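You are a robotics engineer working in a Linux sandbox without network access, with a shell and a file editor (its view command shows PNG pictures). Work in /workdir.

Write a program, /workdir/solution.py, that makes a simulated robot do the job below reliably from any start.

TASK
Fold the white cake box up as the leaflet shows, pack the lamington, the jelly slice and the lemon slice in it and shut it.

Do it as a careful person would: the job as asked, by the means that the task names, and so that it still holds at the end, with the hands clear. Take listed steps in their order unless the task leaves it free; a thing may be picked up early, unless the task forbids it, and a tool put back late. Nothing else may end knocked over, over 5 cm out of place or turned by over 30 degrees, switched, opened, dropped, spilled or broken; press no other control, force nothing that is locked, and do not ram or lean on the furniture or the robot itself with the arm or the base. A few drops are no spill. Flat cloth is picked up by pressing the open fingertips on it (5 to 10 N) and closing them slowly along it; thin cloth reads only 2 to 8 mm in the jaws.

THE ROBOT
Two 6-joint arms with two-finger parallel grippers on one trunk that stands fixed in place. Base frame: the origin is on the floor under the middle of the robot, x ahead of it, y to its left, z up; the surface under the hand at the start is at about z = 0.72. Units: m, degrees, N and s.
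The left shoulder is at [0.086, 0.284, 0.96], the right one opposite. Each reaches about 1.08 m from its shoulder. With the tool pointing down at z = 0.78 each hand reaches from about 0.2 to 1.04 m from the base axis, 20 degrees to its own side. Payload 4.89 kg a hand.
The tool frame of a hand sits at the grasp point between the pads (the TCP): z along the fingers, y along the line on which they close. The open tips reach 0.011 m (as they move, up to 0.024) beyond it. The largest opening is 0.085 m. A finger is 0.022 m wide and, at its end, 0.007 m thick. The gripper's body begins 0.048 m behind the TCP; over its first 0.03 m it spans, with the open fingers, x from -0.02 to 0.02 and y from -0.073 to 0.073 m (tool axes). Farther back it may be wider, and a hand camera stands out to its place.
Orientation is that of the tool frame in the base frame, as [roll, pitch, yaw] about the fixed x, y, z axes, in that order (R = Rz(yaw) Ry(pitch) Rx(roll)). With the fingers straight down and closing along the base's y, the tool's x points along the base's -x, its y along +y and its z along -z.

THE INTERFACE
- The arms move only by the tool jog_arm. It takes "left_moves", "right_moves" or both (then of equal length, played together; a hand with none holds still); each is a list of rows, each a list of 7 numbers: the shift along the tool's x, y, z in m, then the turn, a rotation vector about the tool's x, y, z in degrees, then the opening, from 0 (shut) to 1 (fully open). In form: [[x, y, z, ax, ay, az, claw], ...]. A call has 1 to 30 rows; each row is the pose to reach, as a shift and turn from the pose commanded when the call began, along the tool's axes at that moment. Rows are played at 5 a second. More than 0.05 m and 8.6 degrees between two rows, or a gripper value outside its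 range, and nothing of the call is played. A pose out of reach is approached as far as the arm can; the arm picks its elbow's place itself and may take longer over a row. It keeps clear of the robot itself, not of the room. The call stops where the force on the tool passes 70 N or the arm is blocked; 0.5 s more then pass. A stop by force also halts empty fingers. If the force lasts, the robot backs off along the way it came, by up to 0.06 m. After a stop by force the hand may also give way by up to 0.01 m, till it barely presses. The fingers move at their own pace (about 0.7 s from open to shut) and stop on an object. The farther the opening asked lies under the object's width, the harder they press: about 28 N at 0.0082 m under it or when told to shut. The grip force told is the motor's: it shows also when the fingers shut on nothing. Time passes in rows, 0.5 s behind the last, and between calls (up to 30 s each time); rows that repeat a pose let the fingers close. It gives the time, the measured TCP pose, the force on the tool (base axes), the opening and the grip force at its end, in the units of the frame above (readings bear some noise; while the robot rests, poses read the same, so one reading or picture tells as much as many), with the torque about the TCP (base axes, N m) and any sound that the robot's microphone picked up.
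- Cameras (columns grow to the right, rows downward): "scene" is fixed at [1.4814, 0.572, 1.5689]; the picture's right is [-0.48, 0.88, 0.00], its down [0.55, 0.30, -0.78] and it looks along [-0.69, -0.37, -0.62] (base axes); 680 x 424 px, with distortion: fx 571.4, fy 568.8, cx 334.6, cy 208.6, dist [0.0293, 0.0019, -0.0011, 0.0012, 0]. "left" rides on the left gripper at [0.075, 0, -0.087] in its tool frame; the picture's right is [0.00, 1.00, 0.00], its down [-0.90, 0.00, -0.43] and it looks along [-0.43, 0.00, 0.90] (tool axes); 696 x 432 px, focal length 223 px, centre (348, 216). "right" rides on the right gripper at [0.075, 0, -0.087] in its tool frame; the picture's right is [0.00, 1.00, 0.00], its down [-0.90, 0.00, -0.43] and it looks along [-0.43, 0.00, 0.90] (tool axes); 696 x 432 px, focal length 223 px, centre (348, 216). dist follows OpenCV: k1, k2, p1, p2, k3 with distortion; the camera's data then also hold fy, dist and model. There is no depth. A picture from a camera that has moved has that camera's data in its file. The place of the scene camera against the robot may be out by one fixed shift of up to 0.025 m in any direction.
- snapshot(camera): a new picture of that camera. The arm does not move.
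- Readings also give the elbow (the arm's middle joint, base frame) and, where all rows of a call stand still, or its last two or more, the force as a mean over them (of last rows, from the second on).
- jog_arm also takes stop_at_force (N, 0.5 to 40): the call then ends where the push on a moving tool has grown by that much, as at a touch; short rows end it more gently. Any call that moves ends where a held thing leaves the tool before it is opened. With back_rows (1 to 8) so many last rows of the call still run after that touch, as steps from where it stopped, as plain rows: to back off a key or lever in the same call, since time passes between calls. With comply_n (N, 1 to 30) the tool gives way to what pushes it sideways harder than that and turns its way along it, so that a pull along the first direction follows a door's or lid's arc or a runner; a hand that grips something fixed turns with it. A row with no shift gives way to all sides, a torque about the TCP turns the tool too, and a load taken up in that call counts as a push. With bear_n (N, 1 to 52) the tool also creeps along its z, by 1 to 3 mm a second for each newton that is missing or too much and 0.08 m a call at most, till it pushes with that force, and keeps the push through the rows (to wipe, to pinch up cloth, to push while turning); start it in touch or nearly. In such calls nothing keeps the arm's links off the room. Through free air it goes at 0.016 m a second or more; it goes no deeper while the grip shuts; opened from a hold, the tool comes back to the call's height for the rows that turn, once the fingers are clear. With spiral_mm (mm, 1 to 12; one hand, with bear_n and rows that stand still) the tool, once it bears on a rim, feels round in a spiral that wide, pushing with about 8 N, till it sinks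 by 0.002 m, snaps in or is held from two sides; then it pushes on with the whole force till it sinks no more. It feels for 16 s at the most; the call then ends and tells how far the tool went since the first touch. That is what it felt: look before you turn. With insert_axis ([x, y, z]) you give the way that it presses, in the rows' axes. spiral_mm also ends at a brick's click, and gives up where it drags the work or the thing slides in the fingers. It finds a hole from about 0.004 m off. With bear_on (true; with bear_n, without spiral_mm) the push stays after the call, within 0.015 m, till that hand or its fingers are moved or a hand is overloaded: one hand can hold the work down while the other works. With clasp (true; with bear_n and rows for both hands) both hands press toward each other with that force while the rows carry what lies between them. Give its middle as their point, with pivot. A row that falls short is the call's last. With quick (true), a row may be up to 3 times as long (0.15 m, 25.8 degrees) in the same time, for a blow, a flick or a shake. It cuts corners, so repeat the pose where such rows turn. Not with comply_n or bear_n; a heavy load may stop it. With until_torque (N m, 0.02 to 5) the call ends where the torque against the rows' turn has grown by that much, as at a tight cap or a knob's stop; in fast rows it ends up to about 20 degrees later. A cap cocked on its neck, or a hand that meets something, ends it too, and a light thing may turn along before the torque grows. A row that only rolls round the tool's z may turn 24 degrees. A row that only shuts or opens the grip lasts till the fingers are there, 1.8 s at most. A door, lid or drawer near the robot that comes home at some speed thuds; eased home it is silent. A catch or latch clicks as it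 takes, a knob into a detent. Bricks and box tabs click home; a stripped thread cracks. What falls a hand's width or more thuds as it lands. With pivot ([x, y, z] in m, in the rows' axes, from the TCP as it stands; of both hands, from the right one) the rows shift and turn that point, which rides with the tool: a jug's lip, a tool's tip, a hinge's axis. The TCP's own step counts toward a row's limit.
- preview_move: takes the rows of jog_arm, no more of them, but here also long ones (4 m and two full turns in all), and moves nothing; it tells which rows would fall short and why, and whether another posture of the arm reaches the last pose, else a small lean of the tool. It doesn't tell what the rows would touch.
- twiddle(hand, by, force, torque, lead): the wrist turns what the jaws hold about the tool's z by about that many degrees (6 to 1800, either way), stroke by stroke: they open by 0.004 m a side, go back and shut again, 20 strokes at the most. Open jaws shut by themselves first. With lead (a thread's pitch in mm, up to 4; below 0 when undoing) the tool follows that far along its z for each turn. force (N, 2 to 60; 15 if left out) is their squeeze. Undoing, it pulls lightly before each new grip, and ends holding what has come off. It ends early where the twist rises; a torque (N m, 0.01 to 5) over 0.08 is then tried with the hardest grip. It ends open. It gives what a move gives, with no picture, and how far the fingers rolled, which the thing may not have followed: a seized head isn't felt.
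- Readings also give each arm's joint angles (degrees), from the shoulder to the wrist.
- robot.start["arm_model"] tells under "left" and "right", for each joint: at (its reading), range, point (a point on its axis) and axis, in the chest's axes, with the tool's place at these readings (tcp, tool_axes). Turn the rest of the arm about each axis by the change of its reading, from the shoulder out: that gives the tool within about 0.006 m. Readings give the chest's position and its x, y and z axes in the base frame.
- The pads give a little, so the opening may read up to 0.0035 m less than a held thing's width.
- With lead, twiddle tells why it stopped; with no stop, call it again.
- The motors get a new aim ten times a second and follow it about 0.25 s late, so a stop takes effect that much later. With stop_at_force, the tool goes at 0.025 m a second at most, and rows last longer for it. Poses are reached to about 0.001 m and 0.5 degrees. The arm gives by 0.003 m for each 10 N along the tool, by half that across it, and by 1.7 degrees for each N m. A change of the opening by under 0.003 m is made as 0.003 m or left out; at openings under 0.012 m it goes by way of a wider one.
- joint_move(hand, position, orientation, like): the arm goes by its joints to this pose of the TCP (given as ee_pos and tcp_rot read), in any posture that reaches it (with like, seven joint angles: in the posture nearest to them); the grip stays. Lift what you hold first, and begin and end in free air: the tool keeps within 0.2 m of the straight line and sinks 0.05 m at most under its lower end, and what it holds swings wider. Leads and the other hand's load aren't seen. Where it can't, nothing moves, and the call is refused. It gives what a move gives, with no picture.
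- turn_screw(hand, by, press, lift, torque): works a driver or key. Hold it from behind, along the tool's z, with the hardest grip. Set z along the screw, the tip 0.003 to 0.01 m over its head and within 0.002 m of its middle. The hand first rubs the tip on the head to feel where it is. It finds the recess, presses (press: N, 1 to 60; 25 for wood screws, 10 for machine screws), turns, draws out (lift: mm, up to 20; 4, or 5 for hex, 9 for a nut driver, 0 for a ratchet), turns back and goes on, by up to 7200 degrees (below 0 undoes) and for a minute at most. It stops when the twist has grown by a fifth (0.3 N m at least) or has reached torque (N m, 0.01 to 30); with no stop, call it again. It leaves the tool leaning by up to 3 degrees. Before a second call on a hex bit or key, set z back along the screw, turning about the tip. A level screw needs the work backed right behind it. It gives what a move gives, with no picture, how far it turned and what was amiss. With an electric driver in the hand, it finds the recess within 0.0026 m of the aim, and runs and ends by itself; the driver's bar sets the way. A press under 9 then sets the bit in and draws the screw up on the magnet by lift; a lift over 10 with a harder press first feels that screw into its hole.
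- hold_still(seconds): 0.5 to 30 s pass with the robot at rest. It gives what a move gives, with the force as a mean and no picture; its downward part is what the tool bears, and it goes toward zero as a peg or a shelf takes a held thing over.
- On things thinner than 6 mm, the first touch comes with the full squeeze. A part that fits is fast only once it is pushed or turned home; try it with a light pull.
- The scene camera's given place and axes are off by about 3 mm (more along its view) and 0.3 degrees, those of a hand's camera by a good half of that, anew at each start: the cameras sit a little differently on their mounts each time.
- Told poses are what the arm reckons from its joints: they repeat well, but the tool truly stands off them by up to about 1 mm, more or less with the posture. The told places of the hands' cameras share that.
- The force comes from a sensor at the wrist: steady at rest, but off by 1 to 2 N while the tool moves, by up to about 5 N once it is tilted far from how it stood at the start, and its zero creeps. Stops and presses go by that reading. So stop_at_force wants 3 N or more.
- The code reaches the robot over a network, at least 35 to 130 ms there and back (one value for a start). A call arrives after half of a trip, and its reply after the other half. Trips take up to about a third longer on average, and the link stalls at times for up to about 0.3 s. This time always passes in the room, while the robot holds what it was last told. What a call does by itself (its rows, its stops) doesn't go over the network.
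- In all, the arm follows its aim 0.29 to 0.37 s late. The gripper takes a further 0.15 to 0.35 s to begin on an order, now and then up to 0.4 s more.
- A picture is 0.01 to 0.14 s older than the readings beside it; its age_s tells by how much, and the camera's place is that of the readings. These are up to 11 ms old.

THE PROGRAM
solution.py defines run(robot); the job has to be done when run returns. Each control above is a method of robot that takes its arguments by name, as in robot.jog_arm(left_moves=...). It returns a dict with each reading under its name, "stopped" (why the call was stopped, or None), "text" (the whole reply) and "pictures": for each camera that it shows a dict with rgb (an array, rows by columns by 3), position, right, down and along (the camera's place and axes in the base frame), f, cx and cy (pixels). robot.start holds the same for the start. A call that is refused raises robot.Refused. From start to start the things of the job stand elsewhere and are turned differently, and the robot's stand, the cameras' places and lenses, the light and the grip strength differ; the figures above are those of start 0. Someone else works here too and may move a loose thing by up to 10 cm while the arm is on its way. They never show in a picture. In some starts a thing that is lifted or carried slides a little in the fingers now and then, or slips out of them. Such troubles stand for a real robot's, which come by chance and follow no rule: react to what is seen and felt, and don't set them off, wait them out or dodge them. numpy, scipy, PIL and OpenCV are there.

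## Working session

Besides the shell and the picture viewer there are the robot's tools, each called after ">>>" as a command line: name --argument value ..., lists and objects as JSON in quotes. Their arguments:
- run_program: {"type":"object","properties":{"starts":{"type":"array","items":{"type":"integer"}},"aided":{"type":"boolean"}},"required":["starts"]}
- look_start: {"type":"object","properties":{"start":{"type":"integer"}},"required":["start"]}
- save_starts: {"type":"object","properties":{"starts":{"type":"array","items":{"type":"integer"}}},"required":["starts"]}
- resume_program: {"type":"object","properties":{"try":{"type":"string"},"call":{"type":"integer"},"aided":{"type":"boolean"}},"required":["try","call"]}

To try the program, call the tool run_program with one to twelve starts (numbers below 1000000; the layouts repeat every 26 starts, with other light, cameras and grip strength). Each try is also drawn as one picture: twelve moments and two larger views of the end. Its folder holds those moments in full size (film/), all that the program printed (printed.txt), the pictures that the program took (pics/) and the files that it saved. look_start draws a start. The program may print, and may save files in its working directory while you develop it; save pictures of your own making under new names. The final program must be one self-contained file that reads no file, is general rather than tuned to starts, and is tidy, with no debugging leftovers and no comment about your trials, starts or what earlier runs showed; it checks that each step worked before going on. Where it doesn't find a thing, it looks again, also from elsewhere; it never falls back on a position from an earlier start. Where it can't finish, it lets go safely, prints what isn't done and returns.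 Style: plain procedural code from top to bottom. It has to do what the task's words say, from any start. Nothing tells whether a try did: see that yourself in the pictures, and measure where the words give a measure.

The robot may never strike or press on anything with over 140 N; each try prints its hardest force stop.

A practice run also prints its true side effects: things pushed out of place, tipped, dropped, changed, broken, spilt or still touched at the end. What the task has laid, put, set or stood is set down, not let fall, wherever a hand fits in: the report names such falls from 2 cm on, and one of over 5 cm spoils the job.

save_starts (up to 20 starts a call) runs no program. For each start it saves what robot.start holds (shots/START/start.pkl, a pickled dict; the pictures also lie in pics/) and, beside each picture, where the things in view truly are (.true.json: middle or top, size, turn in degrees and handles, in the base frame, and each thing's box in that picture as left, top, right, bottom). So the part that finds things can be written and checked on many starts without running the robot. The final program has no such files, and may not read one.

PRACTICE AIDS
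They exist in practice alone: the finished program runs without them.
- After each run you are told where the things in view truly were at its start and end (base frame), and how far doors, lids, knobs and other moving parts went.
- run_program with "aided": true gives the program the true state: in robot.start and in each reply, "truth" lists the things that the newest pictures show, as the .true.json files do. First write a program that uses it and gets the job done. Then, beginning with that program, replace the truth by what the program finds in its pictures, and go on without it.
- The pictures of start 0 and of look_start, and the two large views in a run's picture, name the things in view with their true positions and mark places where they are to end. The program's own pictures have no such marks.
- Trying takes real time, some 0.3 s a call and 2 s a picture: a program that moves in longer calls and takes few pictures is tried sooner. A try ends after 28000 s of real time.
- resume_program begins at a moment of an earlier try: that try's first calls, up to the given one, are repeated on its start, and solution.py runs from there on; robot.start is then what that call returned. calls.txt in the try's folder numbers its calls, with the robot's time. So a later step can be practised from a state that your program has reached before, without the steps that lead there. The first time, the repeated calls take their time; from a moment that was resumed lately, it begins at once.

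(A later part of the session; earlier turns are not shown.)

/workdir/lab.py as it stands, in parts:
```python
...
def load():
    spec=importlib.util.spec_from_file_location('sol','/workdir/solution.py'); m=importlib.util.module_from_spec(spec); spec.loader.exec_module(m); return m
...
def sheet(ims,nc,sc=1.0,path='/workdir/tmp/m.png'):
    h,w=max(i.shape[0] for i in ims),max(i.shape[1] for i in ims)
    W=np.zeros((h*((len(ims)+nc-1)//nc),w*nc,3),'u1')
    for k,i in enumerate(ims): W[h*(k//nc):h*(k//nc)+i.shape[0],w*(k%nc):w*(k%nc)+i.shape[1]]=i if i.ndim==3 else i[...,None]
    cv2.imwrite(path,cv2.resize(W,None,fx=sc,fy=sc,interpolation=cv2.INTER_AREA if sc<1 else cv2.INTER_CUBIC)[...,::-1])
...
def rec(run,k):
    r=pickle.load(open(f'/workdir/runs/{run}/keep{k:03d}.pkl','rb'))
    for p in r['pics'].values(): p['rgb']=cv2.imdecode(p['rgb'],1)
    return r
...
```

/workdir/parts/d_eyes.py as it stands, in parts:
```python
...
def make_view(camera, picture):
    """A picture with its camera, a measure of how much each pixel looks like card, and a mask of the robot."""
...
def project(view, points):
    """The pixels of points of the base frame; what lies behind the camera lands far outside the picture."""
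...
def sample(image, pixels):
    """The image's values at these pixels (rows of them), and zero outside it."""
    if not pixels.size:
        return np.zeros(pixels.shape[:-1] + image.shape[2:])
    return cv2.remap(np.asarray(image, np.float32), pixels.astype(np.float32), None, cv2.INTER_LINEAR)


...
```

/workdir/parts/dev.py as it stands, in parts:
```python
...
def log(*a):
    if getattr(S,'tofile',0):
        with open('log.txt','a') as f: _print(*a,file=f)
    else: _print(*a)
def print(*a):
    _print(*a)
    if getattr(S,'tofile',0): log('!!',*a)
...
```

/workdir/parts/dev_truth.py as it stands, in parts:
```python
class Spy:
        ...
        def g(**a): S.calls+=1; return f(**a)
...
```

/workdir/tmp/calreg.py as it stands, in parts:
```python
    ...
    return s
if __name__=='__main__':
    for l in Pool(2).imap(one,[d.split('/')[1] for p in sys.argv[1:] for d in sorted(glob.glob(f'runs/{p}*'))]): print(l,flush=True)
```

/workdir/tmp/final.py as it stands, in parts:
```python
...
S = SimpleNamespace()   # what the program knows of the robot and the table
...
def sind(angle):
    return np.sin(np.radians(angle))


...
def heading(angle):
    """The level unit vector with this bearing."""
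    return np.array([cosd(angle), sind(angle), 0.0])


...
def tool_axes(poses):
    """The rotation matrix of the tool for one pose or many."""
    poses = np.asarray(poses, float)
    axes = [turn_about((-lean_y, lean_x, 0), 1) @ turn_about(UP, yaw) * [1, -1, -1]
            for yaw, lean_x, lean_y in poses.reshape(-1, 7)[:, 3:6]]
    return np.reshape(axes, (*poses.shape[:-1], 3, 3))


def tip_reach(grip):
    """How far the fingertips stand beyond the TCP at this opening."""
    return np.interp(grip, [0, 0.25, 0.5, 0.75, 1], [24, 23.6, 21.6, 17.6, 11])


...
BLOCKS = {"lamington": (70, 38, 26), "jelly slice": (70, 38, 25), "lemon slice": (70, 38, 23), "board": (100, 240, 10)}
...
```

>>> run_program --starts '[133,124]' --aided true

```text
start 133: the program ran to its end; ended at 1235 s after 570 calls; force stops 0; side effects: none; picture: runs/056_start133/film.png
truly, at the start (base frame, m): white cake box middle [0.667, 0.008, 0.721], turned 47.0 degrees; lamington middle [1.04, -0.093, 0.743], turned 11.0 degrees; white cake box inside top [0.666, 0.009, 0.723], turned 47.0 degrees; jelly slice middle [1.031, -0.019, 0.742], turned 4.0 degrees; lemon slice middle [1.023, 0.056, 0.742], turned 9.0 degrees; cake box leaflet middle [0.616, -0.332, 0.853], turned 179.0 degrees; white cake box right lid wing middle [0.57, 0.232, 0.721], turned to 0.0 degrees (shut 90.0, open 0.0); white cake box lid middle [0.505, 0.159, 0.721], turned to 0.0 degrees (shut 90.0, open 0.0); white cake box right back ear middle [0.658, 0.163, 0.721], turned to 0.0 degrees (shut 90.0, open 0.0); white cake box back wall middle [0.584, 0.085, 0.721], turned to -0.0 degrees (shut 90.0, open 0.0); white cake box lid flap middle [0.43, 0.229, 0.721], turned to 0.0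 degrees (shut 90.0, open 0.0); white cake box left lid wing middle [0.436, 0.09, 0.721], turned to 0.0 degrees (shut 90.0, open 0.0); white cake box left back ear middle [0.511, 0.006, 0.721], turned to 0.0 degrees (shut 90.0, open 0.0); white cake box left front ear middle [0.675, -0.148, 0.721], turned to -0.0 degrees (shut 90.0, open 0.0); white cake box right side middle [0.741, 0.087, 0.721], turned to -0.0 degrees (shut 90.0, open 0.0); white cake box left side middle [0.593, -0.071, 0.721], turned to -0.0 degrees (shut 90.0, open 0.0)
truly, at the end (base frame, m): white cake box middle [0.542, 0.0, 0.721], turned -61.0 degrees; lamington middle [0.509, 0.016, 0.736], turned 29.0 degrees; white cake box inside top [0.544, 0.001, 0.723], turned -61.0 degrees; jelly slice middle [0.587, -0.003, 0.735], turned 29.0 degrees; lemon slice middle [0.521, -0.03, 0.749], turned 119.0 degrees; cake box leaflet middle [0.616, -0.332, 0.853], turned 179.0 degrees; white cake box left lid wing middle [0.673, 0.158, 0.815], turned to 94.4 degrees (shut 90.0, open 0.0); white cake box lid flap middle [0.773, 0.126, 0.863], turned to 65.9 degrees (shut 90.0, open 0.0); white cake box left back ear middle [0.589, 0.086, 0.748], turned to 91.3 degrees (shut 90.0, open 0.0); white cake box left side middle [0.503, 0.072, 0.748], turned to 89.6 degrees (shut 90.0, open 0.0); white cake box lid middle [0.716, 0.095, 0.796], turned to -0.9 degrees (shut 90.0, open 0.0); white cake box right side middle [0.581, -0.071, 0.748], turned to 89.6 degrees (shut 90.0, open 0.0); white cake box wall top middle [0.469, -0.04, 0.775], turned to 80.8 degrees (shut 90.0, open 0.0); white cake box front wall middle [0.466, -0.041, 0.748], turned to 89.5 degrees (shut 90.0, open 0.0); white cake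 box inner wall middle [0.472, -0.038, 0.749], turned to 98.4 degrees (shut 90.0, open 0.0); white cake box back wall middle [0.637, 0.052, 0.737], turned to 34.3 degrees (shut 90.0, open 0.0)
truly, parts that move: white cake box right lid wing turns from 90 (shut) to 0 (open) degrees: 0 at the start, 0 to 156.4 on the way, 91.6 at the end; white cake box lid turns from 90 (shut) to 0 (open) degrees: 0 at the start, -0.9 to 10.4 on the way, -0.9 at the end; white cake box right back ear turns from 90 (shut) to 0 (open) degrees: 0 at the start, -23.2 to 158.6 on the way, 91.5 at the end; white cake box back wall turns from 90 (shut) to 0 (open) degrees: -0 at the start, -0.1 to 87.4 on the way, 34.3 at the end; white cake box lid flap turns from 90 (shut) to 0 (open) degrees: 0 at the start, 0 to 118.7 on the way, 65.9 at the end; white cake box left lid wing turns from 90 (shut) to 0 (open) degrees: 0 at the start, 0 to 161 on the way, 94.4 at the end; white cake box left back ear turns from 90 (shut) to 0 (open) degrees: 0 at the start, -24.6 to 158.2 on the way, 91.3 at the end; white cake box left front ear turns from 90 (shut) to 0 (open) degrees: -0 at the start, -24.7 to 151.8 on the way, 89.6 at the end
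jelly slice: the cake did not get down
lemon slice: the cake did not get down
cakes: a hand was stopped on its way: out of reach
cakes: the hands have no room
cakes: the hands have no room
cakes: the hands have no room
cakes: the hands have no room
Stopped: cakes did not come right. Not done: cakes, lid.

start 124: the program ran to its end; ended at 899 s after 409 calls; force stops 0; side effects: none; picture: runs/056_start124/film.png
truly, at the start (base frame, m): white cake box middle [0.582, 0.028, 0.721], turned 23.0 degrees; lamington middle [0.963, 0.08, 0.743], turned 133.0 degrees; white cake box inside top [0.581, 0.03, 0.723], turned 23.0 degrees; jelly slice middle [0.905, 0.032, 0.742], turned 126.0 degrees; lemon slice middle [0.847, -0.016, 0.742], turned 131.0 degrees; white cake box left front ear middle [0.527, -0.118, 0.721], turned to -0.0 degrees (shut 90.0, open 0.0); white cake box inner wall middle [0.65, -0.13, 0.721], turned to -0.0 degrees (shut 90.0, open 0.0); white cake box wall top middle [0.639, -0.103, 0.721], turned to -0.0 degrees (shut 90.0, open 0.0); cake box leaflet middle [0.769, -0.249, 0.853], turned -164.0 degrees; white cake box front wall middle [0.627, -0.076, 0.721], turned to -0.0 degrees (shut 90.0, open 0.0); white cake box right lid wing middle [0.582, 0.273, 0.721], turned to 0.0 degrees (shut 90.0, open 0.0); white cake box right back ear middle [0.636, 0.174, 0.721], turned to 0.0 degrees (shut 90.0, open 0.0); white cake box left side middle [0.482, -0.015, 0.721], turned to -0.0 degrees (shut 90.0, open 0.0); white cake box lid middle [0.494, 0.231, 0.721], turned to 0.0 degrees (shut 90.0, open 0.0); white cake box back wall middle [0.537, 0.132, 0.721], turned to -0.0 degrees (shut 90.0, open 0.0);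 white cake box lid flap middle [0.453, 0.326, 0.721], turned to 0.0 degrees (shut 90.0, open 0.0)
truly, at the end (base frame, m): white cake box middle [0.55, 0.038, 0.721], turned -23.0 degrees; lamington middle [0.567, -0.001, 0.736], turned 157.0 degrees; white cake box inside top [0.551, 0.039, 0.723], turned -23.0 degrees; jelly slice middle [0.592, 0.058, 0.735], turned 67.0 degrees; lemon slice middle [0.537, 0.081, 0.735], turned 68.0 degrees; white cake box left back ear middle [0.534, 0.135, 0.748], turned to 89.5 degrees (shut 90.0, open 0.0); cake box leaflet middle [0.769, -0.249, 0.853], turned -164.0 degrees; white cake box back wall middle [0.584, 0.119, 0.748], turned to 87.7 degrees (shut 90.0, open 0.0); white cake box left lid wing middle [0.481, 0.071, 0.751], turned to 91.8 degrees (shut 90.0, open 0.0); white cake box right back ear middle [0.631, 0.095, 0.748], turned to 89.5 degrees (shut 90.0, open 0.0); white cake box wall top middle [0.518, -0.039, 0.774], turned to 93.2 degrees (shut 90.0, open 0.0); white cake box lid middle [0.553, 0.044, 0.772], turned to 94.1 degrees (shut 90.0, open 0.0); white cake box left side middle [0.475, 0.069, 0.748], turned to 89.6 degrees (shut 90.0, open 0.0); white cake box front wall middle [0.517, -0.043, 0.748], turned to 89.5 degrees (shut 90.0, open 0.0); white cake box inner wall middle [0.519, -0.036, 0.748], turned to 87.3 degrees (shut 90.0, open 0.0); white cake box lid flap middle [0.521, -0.032, 0.747], turned to 84.2 degrees (shut 90.0, open 0.0)
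truly, parts that move: white cake box left front ear turns from 90 (shut) to 0 (open) degrees: -0 at the start, -27.2 to 155.4 on the way, 89.6 at the end; white cake box inner wall turns from 90 (shut) to 0 (open) degrees: -0 at the start, -0 to 109.3 on the way, 87.3 at the end; white cake box wall top turns from 90 (shut) to 0 (open) degrees: -0 at the start, -0 to 144.9 on the way, 93.2 at the end; white cake box front wall turns from 90 (shut) to 0 (open) degrees: -0 at the start, -0 to 90.5 on the way, 89.5 at the end; white cake box right lid wing turns from 90 (shut) to 0 (open) degrees: 0 at the start, 0 to 160.6 on the way, 92.9 at the end; white cake box right back ear turns from 90 (shut) to 0 (open) degrees: 0 at the start, -23.8 to 157.7 on the way, 89.5 at the end; white cake box left side turns from 90 (shut) to 0 (open) degrees: -0 at the start, -0 to 146 on the way, 89.6 at the end; white cake box lid turns from 90 (shut) to 0 (open) degrees: 0 at the start, -0.7 to 94.2 on the way, 94.1 at the end
The box is folded, packed and shut.
```

```bash
cd /workdir; sed -n '/CHECKPOINT cakes/,$p' runs/056_start133/log.txt | cut -c1-230 | head -120
```

```text
702 CHECKPOINT cakes 280
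702 lamington -7 right slot [  26.  -31. -720.] lean 42 skew -20
709   see#63 lamington [1040.   -93.    11.5] base 10 score 1.00 err [ 0.   0.  -0.5] z [0.73, 0.756] tilt 0
   >> ['stopped in row 3 (right hand): the held thing left the tool; the commanded pose is now the measured one']
731   grip 38.3 [0.0, 0.1, 0.1, 0.1, 0.1]
739   grip 36.0 [1.2, 1.4, 1.6, 1.6, 1.2]
752   grip 36.0 [1.6, 1.5, 1.0, 1.4, 1.0]
752   see#65 lr   0.88/280 err(1.1,-0.9,-0.3) WT=84/80
764   set down None [-0.6 -0.7  2.5] 0.0
768   see#66 lamington [517.3  16.1  29.5] base 3.0 score 0.85 err [1.7 0.9 0.5] z [0.723, 0.749] tilt 0
768 CHECKPOINT cakes 319
768 jelly slice -7 right slot [  29.   34. -720.] lean 48 skew 0
775   see#67 jelly slice [1020.   -19.5    3.5] base 10 score 0.96 err [11.   0.5  0.5] z [0.73, 0.755] tilt 0
789   grip 37.3 [0.9, 0.9, 0.2, 0.8, 0.2]
797   grip 36.4 [0.6, 0.3, 0.9, 1.1, 1.2]
   >> ['stopped in row 3 (right hand): the held thing left the tool; the commanded pose is now the measured one']
806   grip 35.6 [0.9, 0.8, 0.9, 1.3, 0.8]
814   grip 33.7 [1.6, 2.0, 2.4, 1.9, 1.9]
828   grip 33.7 [1.6, 1.9, 1.7, 1.9, 2.0]
828   see#69 lr   0.93/275 err(0.7,-1.2,-0.5) WT=84/80
   >> ['stopped in row 20 (right hand): the held thing left the tool; the commanded pose is now the measured one']
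840   set down stopped in row 2 (right hand): the force on the tool changed by as much as was asked; the commanded pose now lies on the row's line, as far along as the tool got [-1.3 -2.5 -0.6] 14.2
!! jelly slice: the cake did not get down
845   grip 33.7 [1.4, 1.6, 1.7, 1.8, 1.4]
859   grip 33.7 [2.2, 1.0, 1.5, 1.9, 1.7]
871   set down None [-1.  -1.6  1. ] 0.0
882   see#70 l   0.93/194 err(0.8,-1.8,-0.2) WT=84/80
886   see#72 jelly slice [1040.   -20.5    2.5] base 10 score 1.00 err [-1.  -1.5  0.5] z [0.73, 0.755] tilt 0
886 CHECKPOINT cakes 388
886 jelly slice -7 right slot [  29.   34. -720.] lean 48 skew 10
890   see#73 jelly slice [1033.   -23.     3.5] base 10 score 1.00 err [ 6.   1.  -0.5] z [0.73, 0.755] tilt 0
906   grip 34.7 [1.4, 0.8, 0.6, 1.3, 1.1]
915   grip 36.0 [1.2, 0.9, 1.2, 0.4, 0.6]
923   grip 35.3 [0.7, 0.6, 0.2, 0.7, 0.3]
931   grip 34.7 [1.1, 0.9, 1.1, 1.4, 0.9]
944   grip 34.4 [1.7, 0.5, 0.8, 0.8, 0.8]
944   see#75 lr   0.93/275 err(0.5,-1.3,-0.4) WT=84/80
956   set down None [-2.2 -3.4  0.9] 0.0
961   see#76 jelly slice [542.3 -47.7 -60.5] base 3.0 score 1.00 err [ 0.7 -0.3 -0.5] z [0.723, 0.748] tilt 0
961 CHECKPOINT cakes 438
961 jelly slice 12 left slot [ -36.   24. -720.] lean -6 skew 0
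968   see#77 jelly slice [542.8 -48.7 -61.5] base 3.0 score 1.00 err [0.2 0.7 0.5] z [0.723, 0.748] tilt 0
982   grip 37.3 [0.1, 0.1, 0.1, 0.1, 0.2]
990   grip 36.4 [0.0, 0.1, 0.1, 0.0, 0.0]
998   grip 35.6 [0.2, 0.8, 0.8, 0.8, 0.8]
1006   grip 33.7 [2.1, 1.2, 1.8, 2.2, 1.9]
1017   grip 33.7 [2.1, 1.9, 1.4, 1.5, 1.7]
1017   see#79 lr   0.95/233 err(2.0,-0.4,-0.2) WT=84/81
1024   set down None [-0.1  0.9 -0.5] 0.0
1029   see#80 jelly slice [587.5  -3.2  28.5] base 3.0 score 1.00 err [-0.5  0.2  0.5] z [0.723, 0.748] tilt 0
1029 CHECKPOINT cakes 485
1029 lemon slice -13 left slot [  34.   34. -720.] lean -30 skew -40
1036   see#81 lemon slice [1023.    55.5    8.5] base 10 score 1.00 err [-0.   0.5  0.5] z [0.73, 0.753] tilt 0
1065   grip 35.6 [1.9, 1.6, 1.4, 1.4, 1.6]
   >> ['stopped in row 8 (left hand): the held thing left the tool; the commanded pose is now the measured one']
1072   grip 35.6 [1.5, 1.1, 1.5, 1.5, 1.5]
1087   grip 35.6 [1.4, 2.4, 2.0, 1.5, 1.2]
1087   see#83 lr   0.88/311 err(1.5,0.5,0.1) WT=84/81
1098   set down stopped in row 22 (left hand): the force on the tool changed by as much as was asked; the commanded pose now lies on the row's line, as far along as the tool got [-0.4  1.4  0.9] 19.3
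!! lemon slice: the cake did not get down
1104   grip 35.6 [1.7, 1.7, 1.9, 1.7, 1.8]
   >> ['left hand out of reach, approached as far as the arm can: row 5 (row 5: joint 3 at its end (1 is at the shoulder); short by 0.003 m and 0.0 degrees)']
!! cakes: a hand was stopped on its way: out of reach
1129   see#84 l   0.93/191 err(1.2,-1.6,0.0) WT=84/81
1129 CHECKPOINT cakes 539
1129 lemon slice -13 left slot [  34.   34. -720.] lean -30 skew -40
1139   see#85 lemon slice [1026.5  145.5   56.5] base 0 score 0.00 err [-505.5 -175.5   62.5] z [0.723, 0.775] tilt 26
1155   see#88 board [1030.5  -19.     6.5] base 0 score 1.00
1155   see#88 lemon slice [939.  134.5 -37.5] base 0 score 0.00 err [-418.  -164.5  -23.5] z [0.723, 0.775] tilt 26
1160   see#90 lemon slice [ 905.   -62.5 -104.5] base 0 score 0.00 err [-384.    32.5   43.5] z [0.723, 0.775] tilt 26
1160   see#90 lemon slice [213.5 325.5 -58.5] base 0 score 0.00 err [ 307.5 -355.5   -2.5] z [0.723, 0.775] tilt 26
1165   see#92 lemon slice [ 905.   -62.5 -104.5] base 0 score 0.00 err [-384.    32.5   43.5] z [0.723, 0.775] tilt 26
1165   see#92 lemon slice [503.5 -40.5 -23.5] base 3.0 score 0.95 err [ 17.5  10.5 -37.5] z [0.723, 0.775] tilt 26
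1165 better place cakes [ 543.9   -0.4 -151.3] 0 of 2 26 None
!! cakes: the hands have no room
1182   see#93 l   0.93/192 err(1.1,-1.8,0.0) WT=84/81
1182 CHECKPOINT cakes 558
1182 better place cakes [ 543.8   -0.6 -151.3] 0 of 2 26 None
!! cakes: the hands have no room
1199   see#94 l   0.93/192 err(1.0,-1.6,0.0) WT=84/81
1199 CHECKPOINT cakes 562
1199 better place cakes [ 543.7   -0.5 -151.3] 0 of 2 26 None
!! cakes: the hands have no room
1215   see#95 l   0.93/191 err(1.3,-1.6,0.1) WT=84/81
1215 CHECKPOINT cakes 565
1215 better place cakes [ 544.    -0.4 -151.4] 0 of 2 26 None
!! cakes: the hands have no room
1231   see#96 l   0.92/192 err(1.0,-1.8,0.0) WT=84/81
!! Stopped: cakes did not come right. Not done: cakes, lid.
```

```bash
cd /workdir && sed -n '/CHECKPOINT cakes/,/CHECKPOINT lid/p' runs/056_start124/log.txt | cut -c1-200 | head -60
```

```text
669 CHECKPOINT cakes 273
669 lamington 23 left slot [  29.   28. -720.] lean 18 skew 0
677   see#64 lamington [959.   81.5 -45.5] base 10 score 0.99 err [ 4.  -1.5 -1.5] z [0.73, 0.756] tilt 0
691   grip 37.2 [0.5, 1.4, 0.7, 1.2, 1.2]
699   grip 36.4 [0.9, 1.2, 1.4, 1.7, 1.0]
711   grip 36.4 [0.7, 0.9, 0.9, 1.4, 0.9]
711   see#66 lr   0.98/164 err(-0.9,1.2,0.2) 
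718   set down None [-0.8 -0.4  1. ] 0.0
722   see#67 lamington [567.1  -2.9 -23.5] base 3.0 score 1.00 err [-0.1  1.9  0.5] z [0.723, 0.749] tilt 0
722 CHECKPOINT cakes 306
722 jelly slice 23 left slot [ -36.   31. -720.] lean -12 skew 0
731   see#68 jelly slice [906.   30.5 -53.5] base 10 score 1.00 err [-1.   1.5 -0.5] z [0.73, 0.755] tilt 0
745   grip 36.9 [0.2, 1.0, 0.2, 1.2, 0.5]
753   grip 36.0 [1.0, 0.7, 1.0, 1.5, 0.4]
762   grip 35.6 [1.3, 1.3, 1.3, 1.3, 1.9]
773   grip 35.6 [1.3, 1.2, 1.2, 1.6, 1.5]
773   see#70 lr   0.92/181 err(-1.3,1.0,-0.2) 
780   set down stopped in row 5 (left hand): the force on the tool changed by as much as was asked; the commanded pose now lies on the row's line, as far along as the tool got [-0.6  0.2  0.8] 5.1
784   see#71 jelly slice [591.7  56.6  66.5] base 3.0 score 0.92 err [-0.7  1.4  0.5] z [0.723, 0.748] tilt 0
784 CHECKPOINT cakes 347
784 lemon slice 31 right slot [ -36.  -31. -720.] lean 0 skew 0
793   see#72 lemon slice [847.5 -15.5 -48.5] base 10 score 1.00 err [-0.5 -0.5 -0.5] z [0.73, 0.753] tilt 0
807   grip 37.2 [1.1, 1.0, 0.5, 0.6, 0.9]
815   grip 36.9 [1.2, 1.2, 0.7, 1.3, 1.1]
824   grip 35.2 [1.9, 1.9, 1.4, 2.4, 1.6]
835   grip 35.2 [1.4, 1.5, 2.2, 1.8, 1.5]
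835   see#74 lr   0.79/242 err(-1.2,-1.4,-0.3) 
842   set down None [ 0.7 -0.8 -1.1] 0.0
846   see#75 lemon slice [537.3  82.1  67.5] base 3.0 score 1.00 err [-0.3 -1.1 -0.5] z [0.723, 0.746] tilt 0
846 CHECKPOINT lid 388
```

```bash
cd /workdir && cat lab.py | head -70; cat > tmp/inhand.py <<'E'
import sys,glob,pickle,re; sys.path.insert(0,'/workdir')
import lab,numpy as np
m=lab.load(); S=m.S
for d in sorted(glob.glob('runs/04[3-6]*')+glob.glob('runs/056*')):
    for f in sorted(glob.glob(d+'/keep*.pkl')):
        k=pickle.load(open(f,'rb')); st=k.get('state')
        if not st or not st.get('carrier'): continue
        h=st['carrier']; 
        if h not in k['pics']: continue
        pose=st['pose'][h]; A=m.tool_axes(pose)
        for t in k['truth'][h]:
            if t['name'] in m.CAKES and t['centre'][2]>0.77:
                c=1000*np.array(t['centre']); tip=pose[:3]+A[:,2]*m.tip_reach(pose[6])
                ahead=m.heading(pose[3]); lean=pose[4:6]@ahead[:2]
                exp=tip+10*m.sind(lean)*ahead+m.UP*(m.BLOCKS[t['name']][2]/2-6-11*abs(m.sind(lean)))
                print(d[5:],f[-7:-4],t['name'][:5],f"lean {lean:4.0f} along {(c-exp)@ahead:5.1f} up {(c-exp)[2]:5.1f} tilt {t['tilt']}")
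E
python3 tmp/inhand.py | awk '{a=$7<0?-$7:$7; if (a>3.5 || $11>6) print} END{print NR}'
```

```text
# offline access to kept pictures
import pickle,glob,cv2,numpy as np,importlib.util
def load():
    spec=importlib.util.spec_from_file_location('sol','/workdir/solution.py'); m=importlib.util.module_from_spec(spec); spec.loader.exec_module(m); return m
def recs(run):
    out=[]
    for f in sorted(glob.glob(f'/workdir/runs/{run}/keep*.pkl')):
        r=pickle.load(open(f,'rb'))
        for p in r['pics'].values(): p['rgb']=cv2.imdecode(p['rgb'],1)
        out.append(r)
    return out
def sheet(ims,nc,sc=1.0,path='/workdir/tmp/m.png'):
    h,w=max(i.shape[0] for i in ims),max(i.shape[1] for i in ims)
    W=np.zeros((h*((len(ims)+nc-1)//nc),w*nc,3),'u1')
    for k,i in enumerate(ims): W[h*(k//nc):h*(k//nc)+i.shape[0],w*(k%nc):w*(k%nc)+i.shape[1]]=i if i.ndim==3 else i[...,None]
    cv2.imwrite(path,cv2.resize(W,None,fx=sc,fy=sc,interpolation=cv2.INTER_AREA if sc<1 else cv2.INTER_CUBIC)[...,::-1])
STARTS=[0,1,3,4,7,8,9,11,13,15,21,22]
def setup(m,n):
    S=m.S; m.read_arm_model(pickle.load(open(f'/workdir/shots/{n%26}/start.pkl','rb')))
    S.table=720.0; S.folds={}; S.obstacles={}; S.mounts={c:np.zeros(6) for c in m.CAMERAS}; S.T={}; S.fresh=set()
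def views(m,R,tags=None):
    out=[]
    for r in R:
        if tags is None or r['tag'] in tags:
            m.S.pose=r['pose']; out+=[m.make_view(c,p) for c,p in r['pics'].items()]
    return out
def truth(m,R):
    S=m.S; S.T={}
    for r in R:
        for T in r['truth'].values():
            for t in T: S.T[m.short(t['name'])]=t
    S.fresh=set(S.T); return m.truth_box()
def draw(m,view,f=None,sc=1):
    im=view.rgb.copy(); im[~view.free]=im[~view.free]*0.5+[0,0,70]; im=cv2.resize(im.clip(0,255).astype('u1'),None,fx=sc,fy=sc,interpolation=cv2.INTER_CUBIC)
    if f is not None:
        for p,h in zip(f.pixels[f.shows],f.hit[f.shows]): cv2.circle(im,tuple((((p+0.5)*sc-0.5)*16).round().astype(int)),20,(0,255,0) if h else (255,0,255),-1,shift=4)
    return im
def rec(run,k):
    r=pickle.load(open(f'/workdir/runs/{run}/keep{k:03d}.pkl','rb'))
    for p in r['pics'].values(): p['rgb']=cv2.imdecode(p['rgb'],1)
    return r
def restore(m,run,*ks):
    """state as at picture ks[0]; views of pictures ks"""
    S=m.S; R=[rec(run,k) for k in ks]; vars(S).update(R[0]['state']); S.T=R[-1]['T']; S.last={'time_s':R[0]['time']}; S.kept=ks[-1]
    S.fresh={m.short(t['name']) for r in R for T in r['truth'].values() for t in T}; S.obstacles={}
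    if hasattr(S,'blocks'): m.note_obstacles()
    pics={c:p for r in R for c,p in r['pics'].items()}
    class Rb:
        def snapshot(s,camera): return {'pictures':pics}
    S.robot=Rb()
    return m.look(list(pics))
def true_state(m):
    S=m.S; S.box=m.truth_box(); S.folds={k:v['now'] for k,v in S.T.items() if 'now' in v and k in m.PANELS}
043_start27 074 lamin lean   42 along  -5.0 up  -0.4 tilt 0
043_start29 065 lamin lean   36 along  -7.2 up  -1.2 tilt 0
045_start45 064 lamin lean    0 along   3.6 up  -4.7 tilt 2
046_start55 090 jelly lean   48 along  -7.5 up  -0.9 tilt 0
046_start55 097 jelly lean   48 along  -7.7 up  -0.2 tilt 0
046_start72 090 lamin lean   24 along  -7.7 up  -0.3 tilt 0
056_start133 069 jelly lean   48 along -12.9 up  -0.3 tilt 0
056_start133 075 jelly lean   48 along  -7.9 up  -0.6 tilt 0
056_start133 082 lemon lean  -30 along  14.2 up -12.9 tilt 13
83
```

```bash
cd /workdir; cat > tmp/held.py <<'E'
# data set of held cakes: (run, keep number, hand, name, truth)
import sys,glob,pickle; sys.path.insert(0,'/workdir')
import lab,numpy as np,cv2
def held(m):
    out=[]
    for d in sorted(glob.glob('/workdir/runs/04[3-7]*')+glob.glob('/workdir/runs/05[6-9]*')+glob.glob('/workdir/runs/06*')):
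        for f in sorted(glob.glob(d+'/keep*.pkl')):
            k=pickle.load(open(f,'rb')); st=k.get('state')
            if not st or not st.get('carrier') or st['carrier'] not in k['pics']: continue
            h=st['carrier']
            for t in k['truth'][h]:
                if t['name'] in m.CAKES and t['centre'][2]>0.77: out.append((d.split('/')[-1],int(f[-7:-4]),h,t['name'],t))
    return out
if __name__=='__main__':
    m=lab.load(); H=held(m); pickle.dump(H,open('/workdir/tmp/held.pkl','wb')); ims=[]
    L=[]
    for run,k,h,name,t in H:
        r=lab.rec(run,k); p=r['state']['pose'][h]; L.append((name,p[4:6]@m.heading(p[3])[:2],run,k,r['pics'][h]['rgb']))
    for name in m.CAKES:
        s=sorted([l for l in L if l[0]==name],key=lambda l:l[1]); 
        for i in np.linspace(0,len(s)-1,6).round().astype(int):
            im=np.ascontiguousarray(s[i][4][120:350,238:458]); cv2.putText(im,f'{s[i][1]:.0f} {s[i][2][9:]}',(3,12),0,0.45,(0,255,0)); ims.append(im)
    lab.sheet(ims,6,1.05)
E
python3 tmp/held.py; sed -n 1,140p parts/d_eyes.py
```

```text
# ---------------------------------------------------------------- pictures

BLOOM = 0.45         # pixels by which a white face seems to outgrow its edge


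def make_view(camera, picture):
    """A picture with its camera, a measure of how much each pixel looks like card, and a mask of the robot."""
    rgb = picture["rgb"].astype(np.float32)
    red, green, blue = cv2.split(cv2.GaussianBlur(rgb, (0, 0), 0.7))
    view = SimpleNamespace(
        camera=camera, rgb=rgb, position=1000 * np.array(picture["position"]),
        axes=np.array([picture["right"], picture["down"], picture["along"]]),
        focal=np.array([picture["f"], picture.get("fy", picture["f"])]), centre=np.array([picture["cx"], picture["cy"]]),
        dist=picture.get("dist", [0.0] * 5), light=green + blue, pale=np.log((green + blue + 20) * (green + 10) / (red + 10)))
    view.free = ~robot_mask(view)
    grey = (red < 1.25 * green) & (blue > 0.68 * green) & (blue < 1.35 * green)
    view.white = np.where(grey & (green > 0.42 * np.percentile(green[view.free], 98)), 1, -1).astype(np.float32) * view.free
    return view


def robot_mask(view):
    height, width = view.light.shape
    pixels = np.stack(np.meshgrid(np.arange(2, width, 4), np.arange(2, height, 4)), -1)
    rays = np.concatenate([(pixels - view.centre) / view.focal, np.ones((*pixels.shape[:2], 1))], -1) @ view.axes
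    rays /= np.linalg.norm(rays, axis=-1, keepdims=True)
    covered = np.zeros(rays.shape[:2], bool)
    for hand in HANDS:
        arm = arm_spheres(hand, S.pose[hand])
        first = HAND_SPHERES if hand == view.camera else 0
        centres, radii = arm.centres[0, first:] - view.position, arm.radii[first:] + (25 if view.camera == "scene" else 5)
        along = rays @ centres.T
        covered |= ((along > 0) & ((centres ** 2).sum(1) - along ** 2 < radii ** 2)).any(-1)
    covered = cv2.resize(covered.astype(np.uint8), (width, height), interpolation=cv2.INTER_NEAREST)
    if view.camera != "scene":
        grip = S.pose[view.camera][6]
        notch, top = (0, -0.08) if view.camera == S.carrier else (max(0.3 * grip - 0.03, 0), 0.05)
        fingers = both_halves([(top + 2.2 * notch, 0), (top, notch), (top, 0.13 + 0.4 * grip), (0.83, 1.6), (1.2, 1.6)])
        cv2.fillPoly(covered, [(np.fliplr(fingers) * view.focal + view.centre).astype(np.int32)], 1)
    return covered > 0


def eye(view):
    """The camera's place and axes, corrected for the way it sits on its mount and for the offset of its arm."""
    mount = S.mounts[view.camera]
    return view.position + S.offsets[view.camera] + mount[:3] @ view.axes, turn_about(mount[3:], 1).T @ view.axes


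def project(view, points):
    """The pixels of points of the base frame; what lies behind the camera lands far outside the picture."""
    position, axes = eye(view)
    x, y, depth = np.moveaxis((points - position) @ axes.T, -1, 0)
    x, y = x / np.maximum(depth, 1.0), y / np.maximum(depth, 1.0)
    if any(view.dist):
        k1, k2, p1, p2, k3 = view.dist
        square = np.minimum(x * x + y * y, 2.0)
        radial = 1 + square * (k1 + square * (k2 + square * k3))
        x, y = x * radial + 2 * p1 * x * y + p2 * (square + 2 * x * x), y * radial + 2 * p2 * x * y + p1 * (square + 2 * y * y)
    return np.stack([np.where(depth > 1.0, x, 50.0), y], -1) * view.focal + view.centre - 0.5


def sample(image, pixels):
    """The image's values at these pixels (rows of them), and zero outside it."""
    if not pixels.size:
        return np.zeros(pixels.shape[:-1] + image.shape[2:])
    return cv2.remap(np.asarray(image, np.float32), pixels.astype(np.float32), None, cv2.INTER_LINEAR)


def placed(points, places):
    """Points of a thing, for each of many places (x, y, yaw) of it on the table."""
    cos, sin = cosd(places[:, 2:]), sind(places[:, 2:])
    x, y, z = points.T
    return np.stack([places[:, :1] + cos * x - sin * y, places[:, 1:2] + sin * x + cos * y, S.table + z + 0 * cos], -1)


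def place_grid(middle, reach, step):
    return np.stack(np.meshgrid(*[np.arange(-r, r + s / 2, s) + m for m, r, s in zip(middle, reach, step)]), -1).reshape(-1, 3)


def best_place(probes, places):
    """The place at which most probes agree; a probe is a view, an image of it, points of a thing and their weights."""
    score = np.zeros(len(places))
    for view, image, points, weights in probes:
        for k in range(0, len(places), 8000):
            score[k:k + 8000] += sample(image, project(view, placed(points, places[k:k + 8000]))) @ weights
    return places[score.argmax()], score.max()


def fit_edges(views, shape, values, spread, searches=(12, 6, 4, 4)):
    """Adjust values (with this prior spread) till the white edges of a shape lie on those in the pictures.

    shape(values) gives a function that lists the edges for a view: points, outward steps and, if asked, which show.
    Gives the values and, for each view, which of its edge points show and which were found.
    """
    start, values, spread = np.array(values, float), np.array(values, float), np.array(spread, float)
    for search in searches:
        edges, found = shape(values), []
        for view in views:
            points, outward, shows = edges(view, True)
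            pixels = project(view, points)
            normals = edge_normals(view, points, outward, pixels)
            offsets, seen = find_edges(view, pixels, normals, search, shows)
            slack = 1.2 + 1.2 * view.focal[0] / np.linalg.norm(points - view.position, axis=1)
            found.append(SimpleNamespace(pixels=pixels, normals=normals, offsets=offsets, slack=slack,
                                         shows=seen, hit=np.isfinite(offsets)))
        slopes = []
        for k, step in enumerate(0.02 * np.minimum(spread, 10)):
            edges = shape(values + step * (np.arange(len(values)) == k))
            slopes.append(np.concatenate([((project(view, edges(view, False)[0][f.hit]) - f.pixels[f.hit]) * f.normals[f.hit]).sum(1)
                                          for view, f in zip(views, found)]) / step)
        slopes, offsets = np.transpose(slopes), np.concatenate([f.offsets[f.hit] for f in found])
        change = np.zeros(len(values))
        for scale in np.geomspace(search, max(search / 8, 1.0), 8):
            weights = 1 / (1 + ((offsets - slopes @ change) / scale) ** 2) ** 2
            normal = slopes.T @ (slopes * weights[:, None]) + np.diag(spread ** -2)
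            change = np.linalg.solve(normal, slopes.T @ (weights * offsets) + (start - values) / spread ** 2)
        values += change
    shape(values)
    for f in found:
        f.hit = np.abs(np.nan_to_num(f.offsets, nan=np.inf)) < f.slack
    return values, found


def edge_normals(view, points, outward, pixels):
    """In the picture, the unit vectors that point out across edges; outward holds each edge's direction and its outside."""
    along = project(view, points + outward[:, 0]) - pixels
    normals = along[:, ::-1] * [1, -1] / np.maximum(np.linalg.norm(along, axis=1, keepdims=True), 1e-9)
    return normals * np.sign(((project(view, points + outward[:, 1]) - pixels) * normals).sum(1, keepdims=True))


def find_edges(view, pixels, normals, search, shows):
    """How far along each normal the picture steps from card to something else (or NaN), and which could be looked at."""
    ticks = np.arange(-search - 3, search + 3.1, 0.5)
    line = pixels[:, None] + normals[:, None] * ticks[:, None]
    seen = shows & (sample(view.free, line[:, np.abs(ticks) <= 4]).min(1, initial=1) > 0.99)
    sideways = normals[:, None, ::-1] * [1.2, -1.2]
    pale, light = (sum(sample(image, line + k * sideways) for k in (-1, 0, 1)) / 3 for image in (view.pale, view.light))
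    drop = (pale[:, :-4] - pale[:, 4:]) * (sample(view.free, line[:, 4:]) > 0.99)
    peak = (drop[:, 4:-4] * (1 - 0.5 * np.abs(ticks[6:-6]) / search)).argmax(1) + 6
```

View /workdir/tmp/m.png

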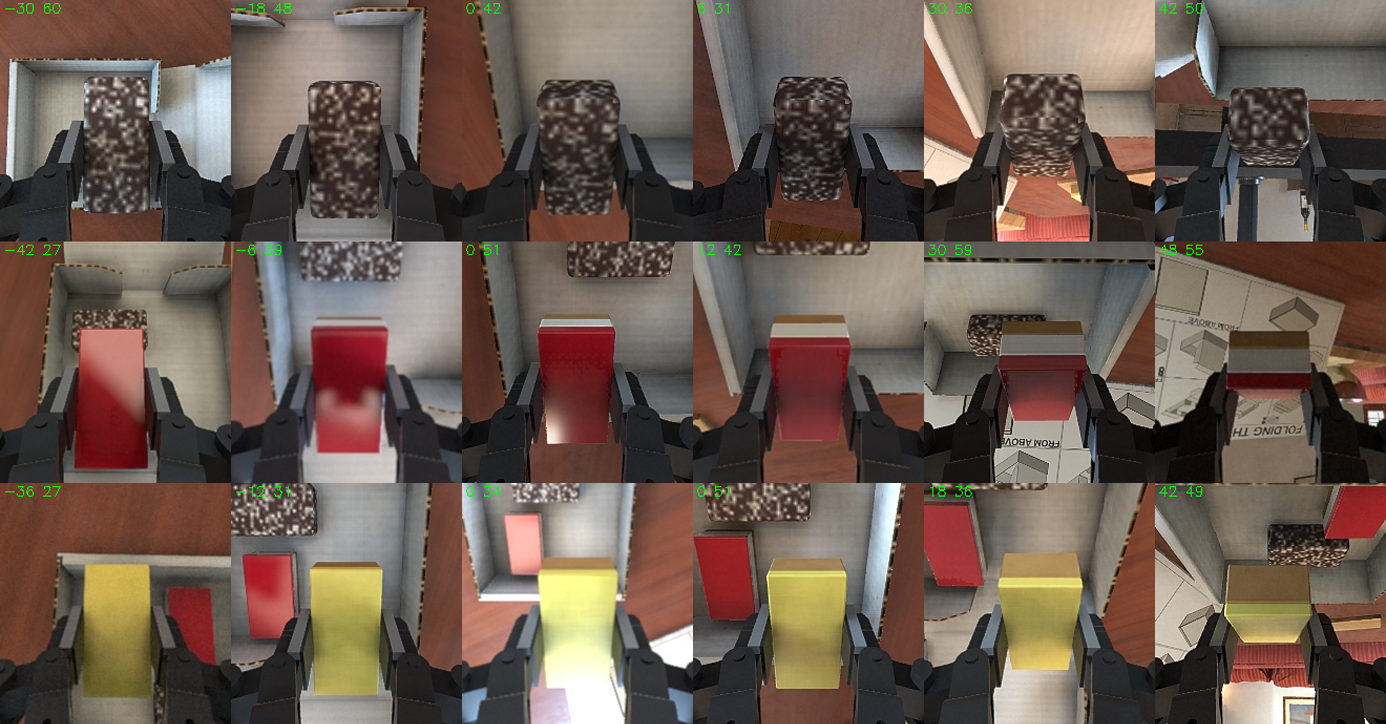

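```bash
cd /workdir && cat > tmp/layers.py <<'E'
import sys,pickle; sys.path.insert(0,'/workdir')
import lab,numpy as np,cv2
m=lab.load(); S=m.S
def restore(run,k):
    r=lab.rec(run,k); st=r['state']; st.setdefault('offsets',{c:np.zeros(3) for c in m.CAMERAS}); st.setdefault('casts',{c:np.zeros(2) for c in m.CAMERAS})
    vars(S).update(st); (c,p),=r['pics'].items(); return m.make_view(c,p),r
if __name__=='__main__':
  for run,k,h,name,t in pickle.load(open('tmp/held.pkl','rb')):
    v,r=restore(run,k); p=S.pose[h]; lean=p[4:6]@m.heading(p[3])[:2]
    if lean<28 or t['tilt']>0 or name=='lamington': continue
    c=1000*np.array(t['centre']); H=m.BLOCKS[name][2]; z=np.arange(-4,H+6,0.25)
    P=c+35*m.heading(p[3])+(z[:,None]-H/2)*m.UP+np.linspace(-12,12,9)[:,None,None]*m.heading(p[3]+90)
    col=m.sample(np.log(v.rgb+15),m.project(v,P)).mean(0); g=np.linalg.norm(col[4:]-col[:-4],axis=1)
    pk=[z[i+2] for i in range(3,len(g)-3) if g[i]==g[i-3:i+4].max() and g[i]>0.1]
    print(run,k,name,round(lean),pk)
E
python3 tmp/layers.py
```

```text
044_start59 71 jelly slice 30 [np.float64(-0.25), np.float64(7.5), np.float64(17.75), np.float64(22.25), np.float64(24.0), np.float64(25.0)]
045_start49 81 lemon slice 42 [np.float64(-0.75), np.float64(15.5), np.float64(17.0), np.float64(20.75), np.float64(25.75)]
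046_start55 90 jelly slice 48 [np.float64(-0.5), np.float64(7.5), np.float64(17.5), np.float64(23.75), np.float64(27.0), np.float64(28.5)]
046_start55 97 jelly slice 48 [np.float64(-1.25), np.float64(6.75), np.float64(16.75), np.float64(23.0), np.float64(25.25), np.float64(27.0)]
056_start133 69 jelly slice 48 [np.float64(-2.0), np.float64(-0.25), np.float64(7.5), np.float64(17.5), np.float64(23.75), np.float64(26.0), np.float64(28.0), np.float64(29.5)]
056_start133 75 jelly slice 48 [np.float64(-2.0), np.float64(0.5), np.float64(8.0), np.float64(18.25), np.float64(24.75), np.float64(26.75), np.float64(28.75)]
```

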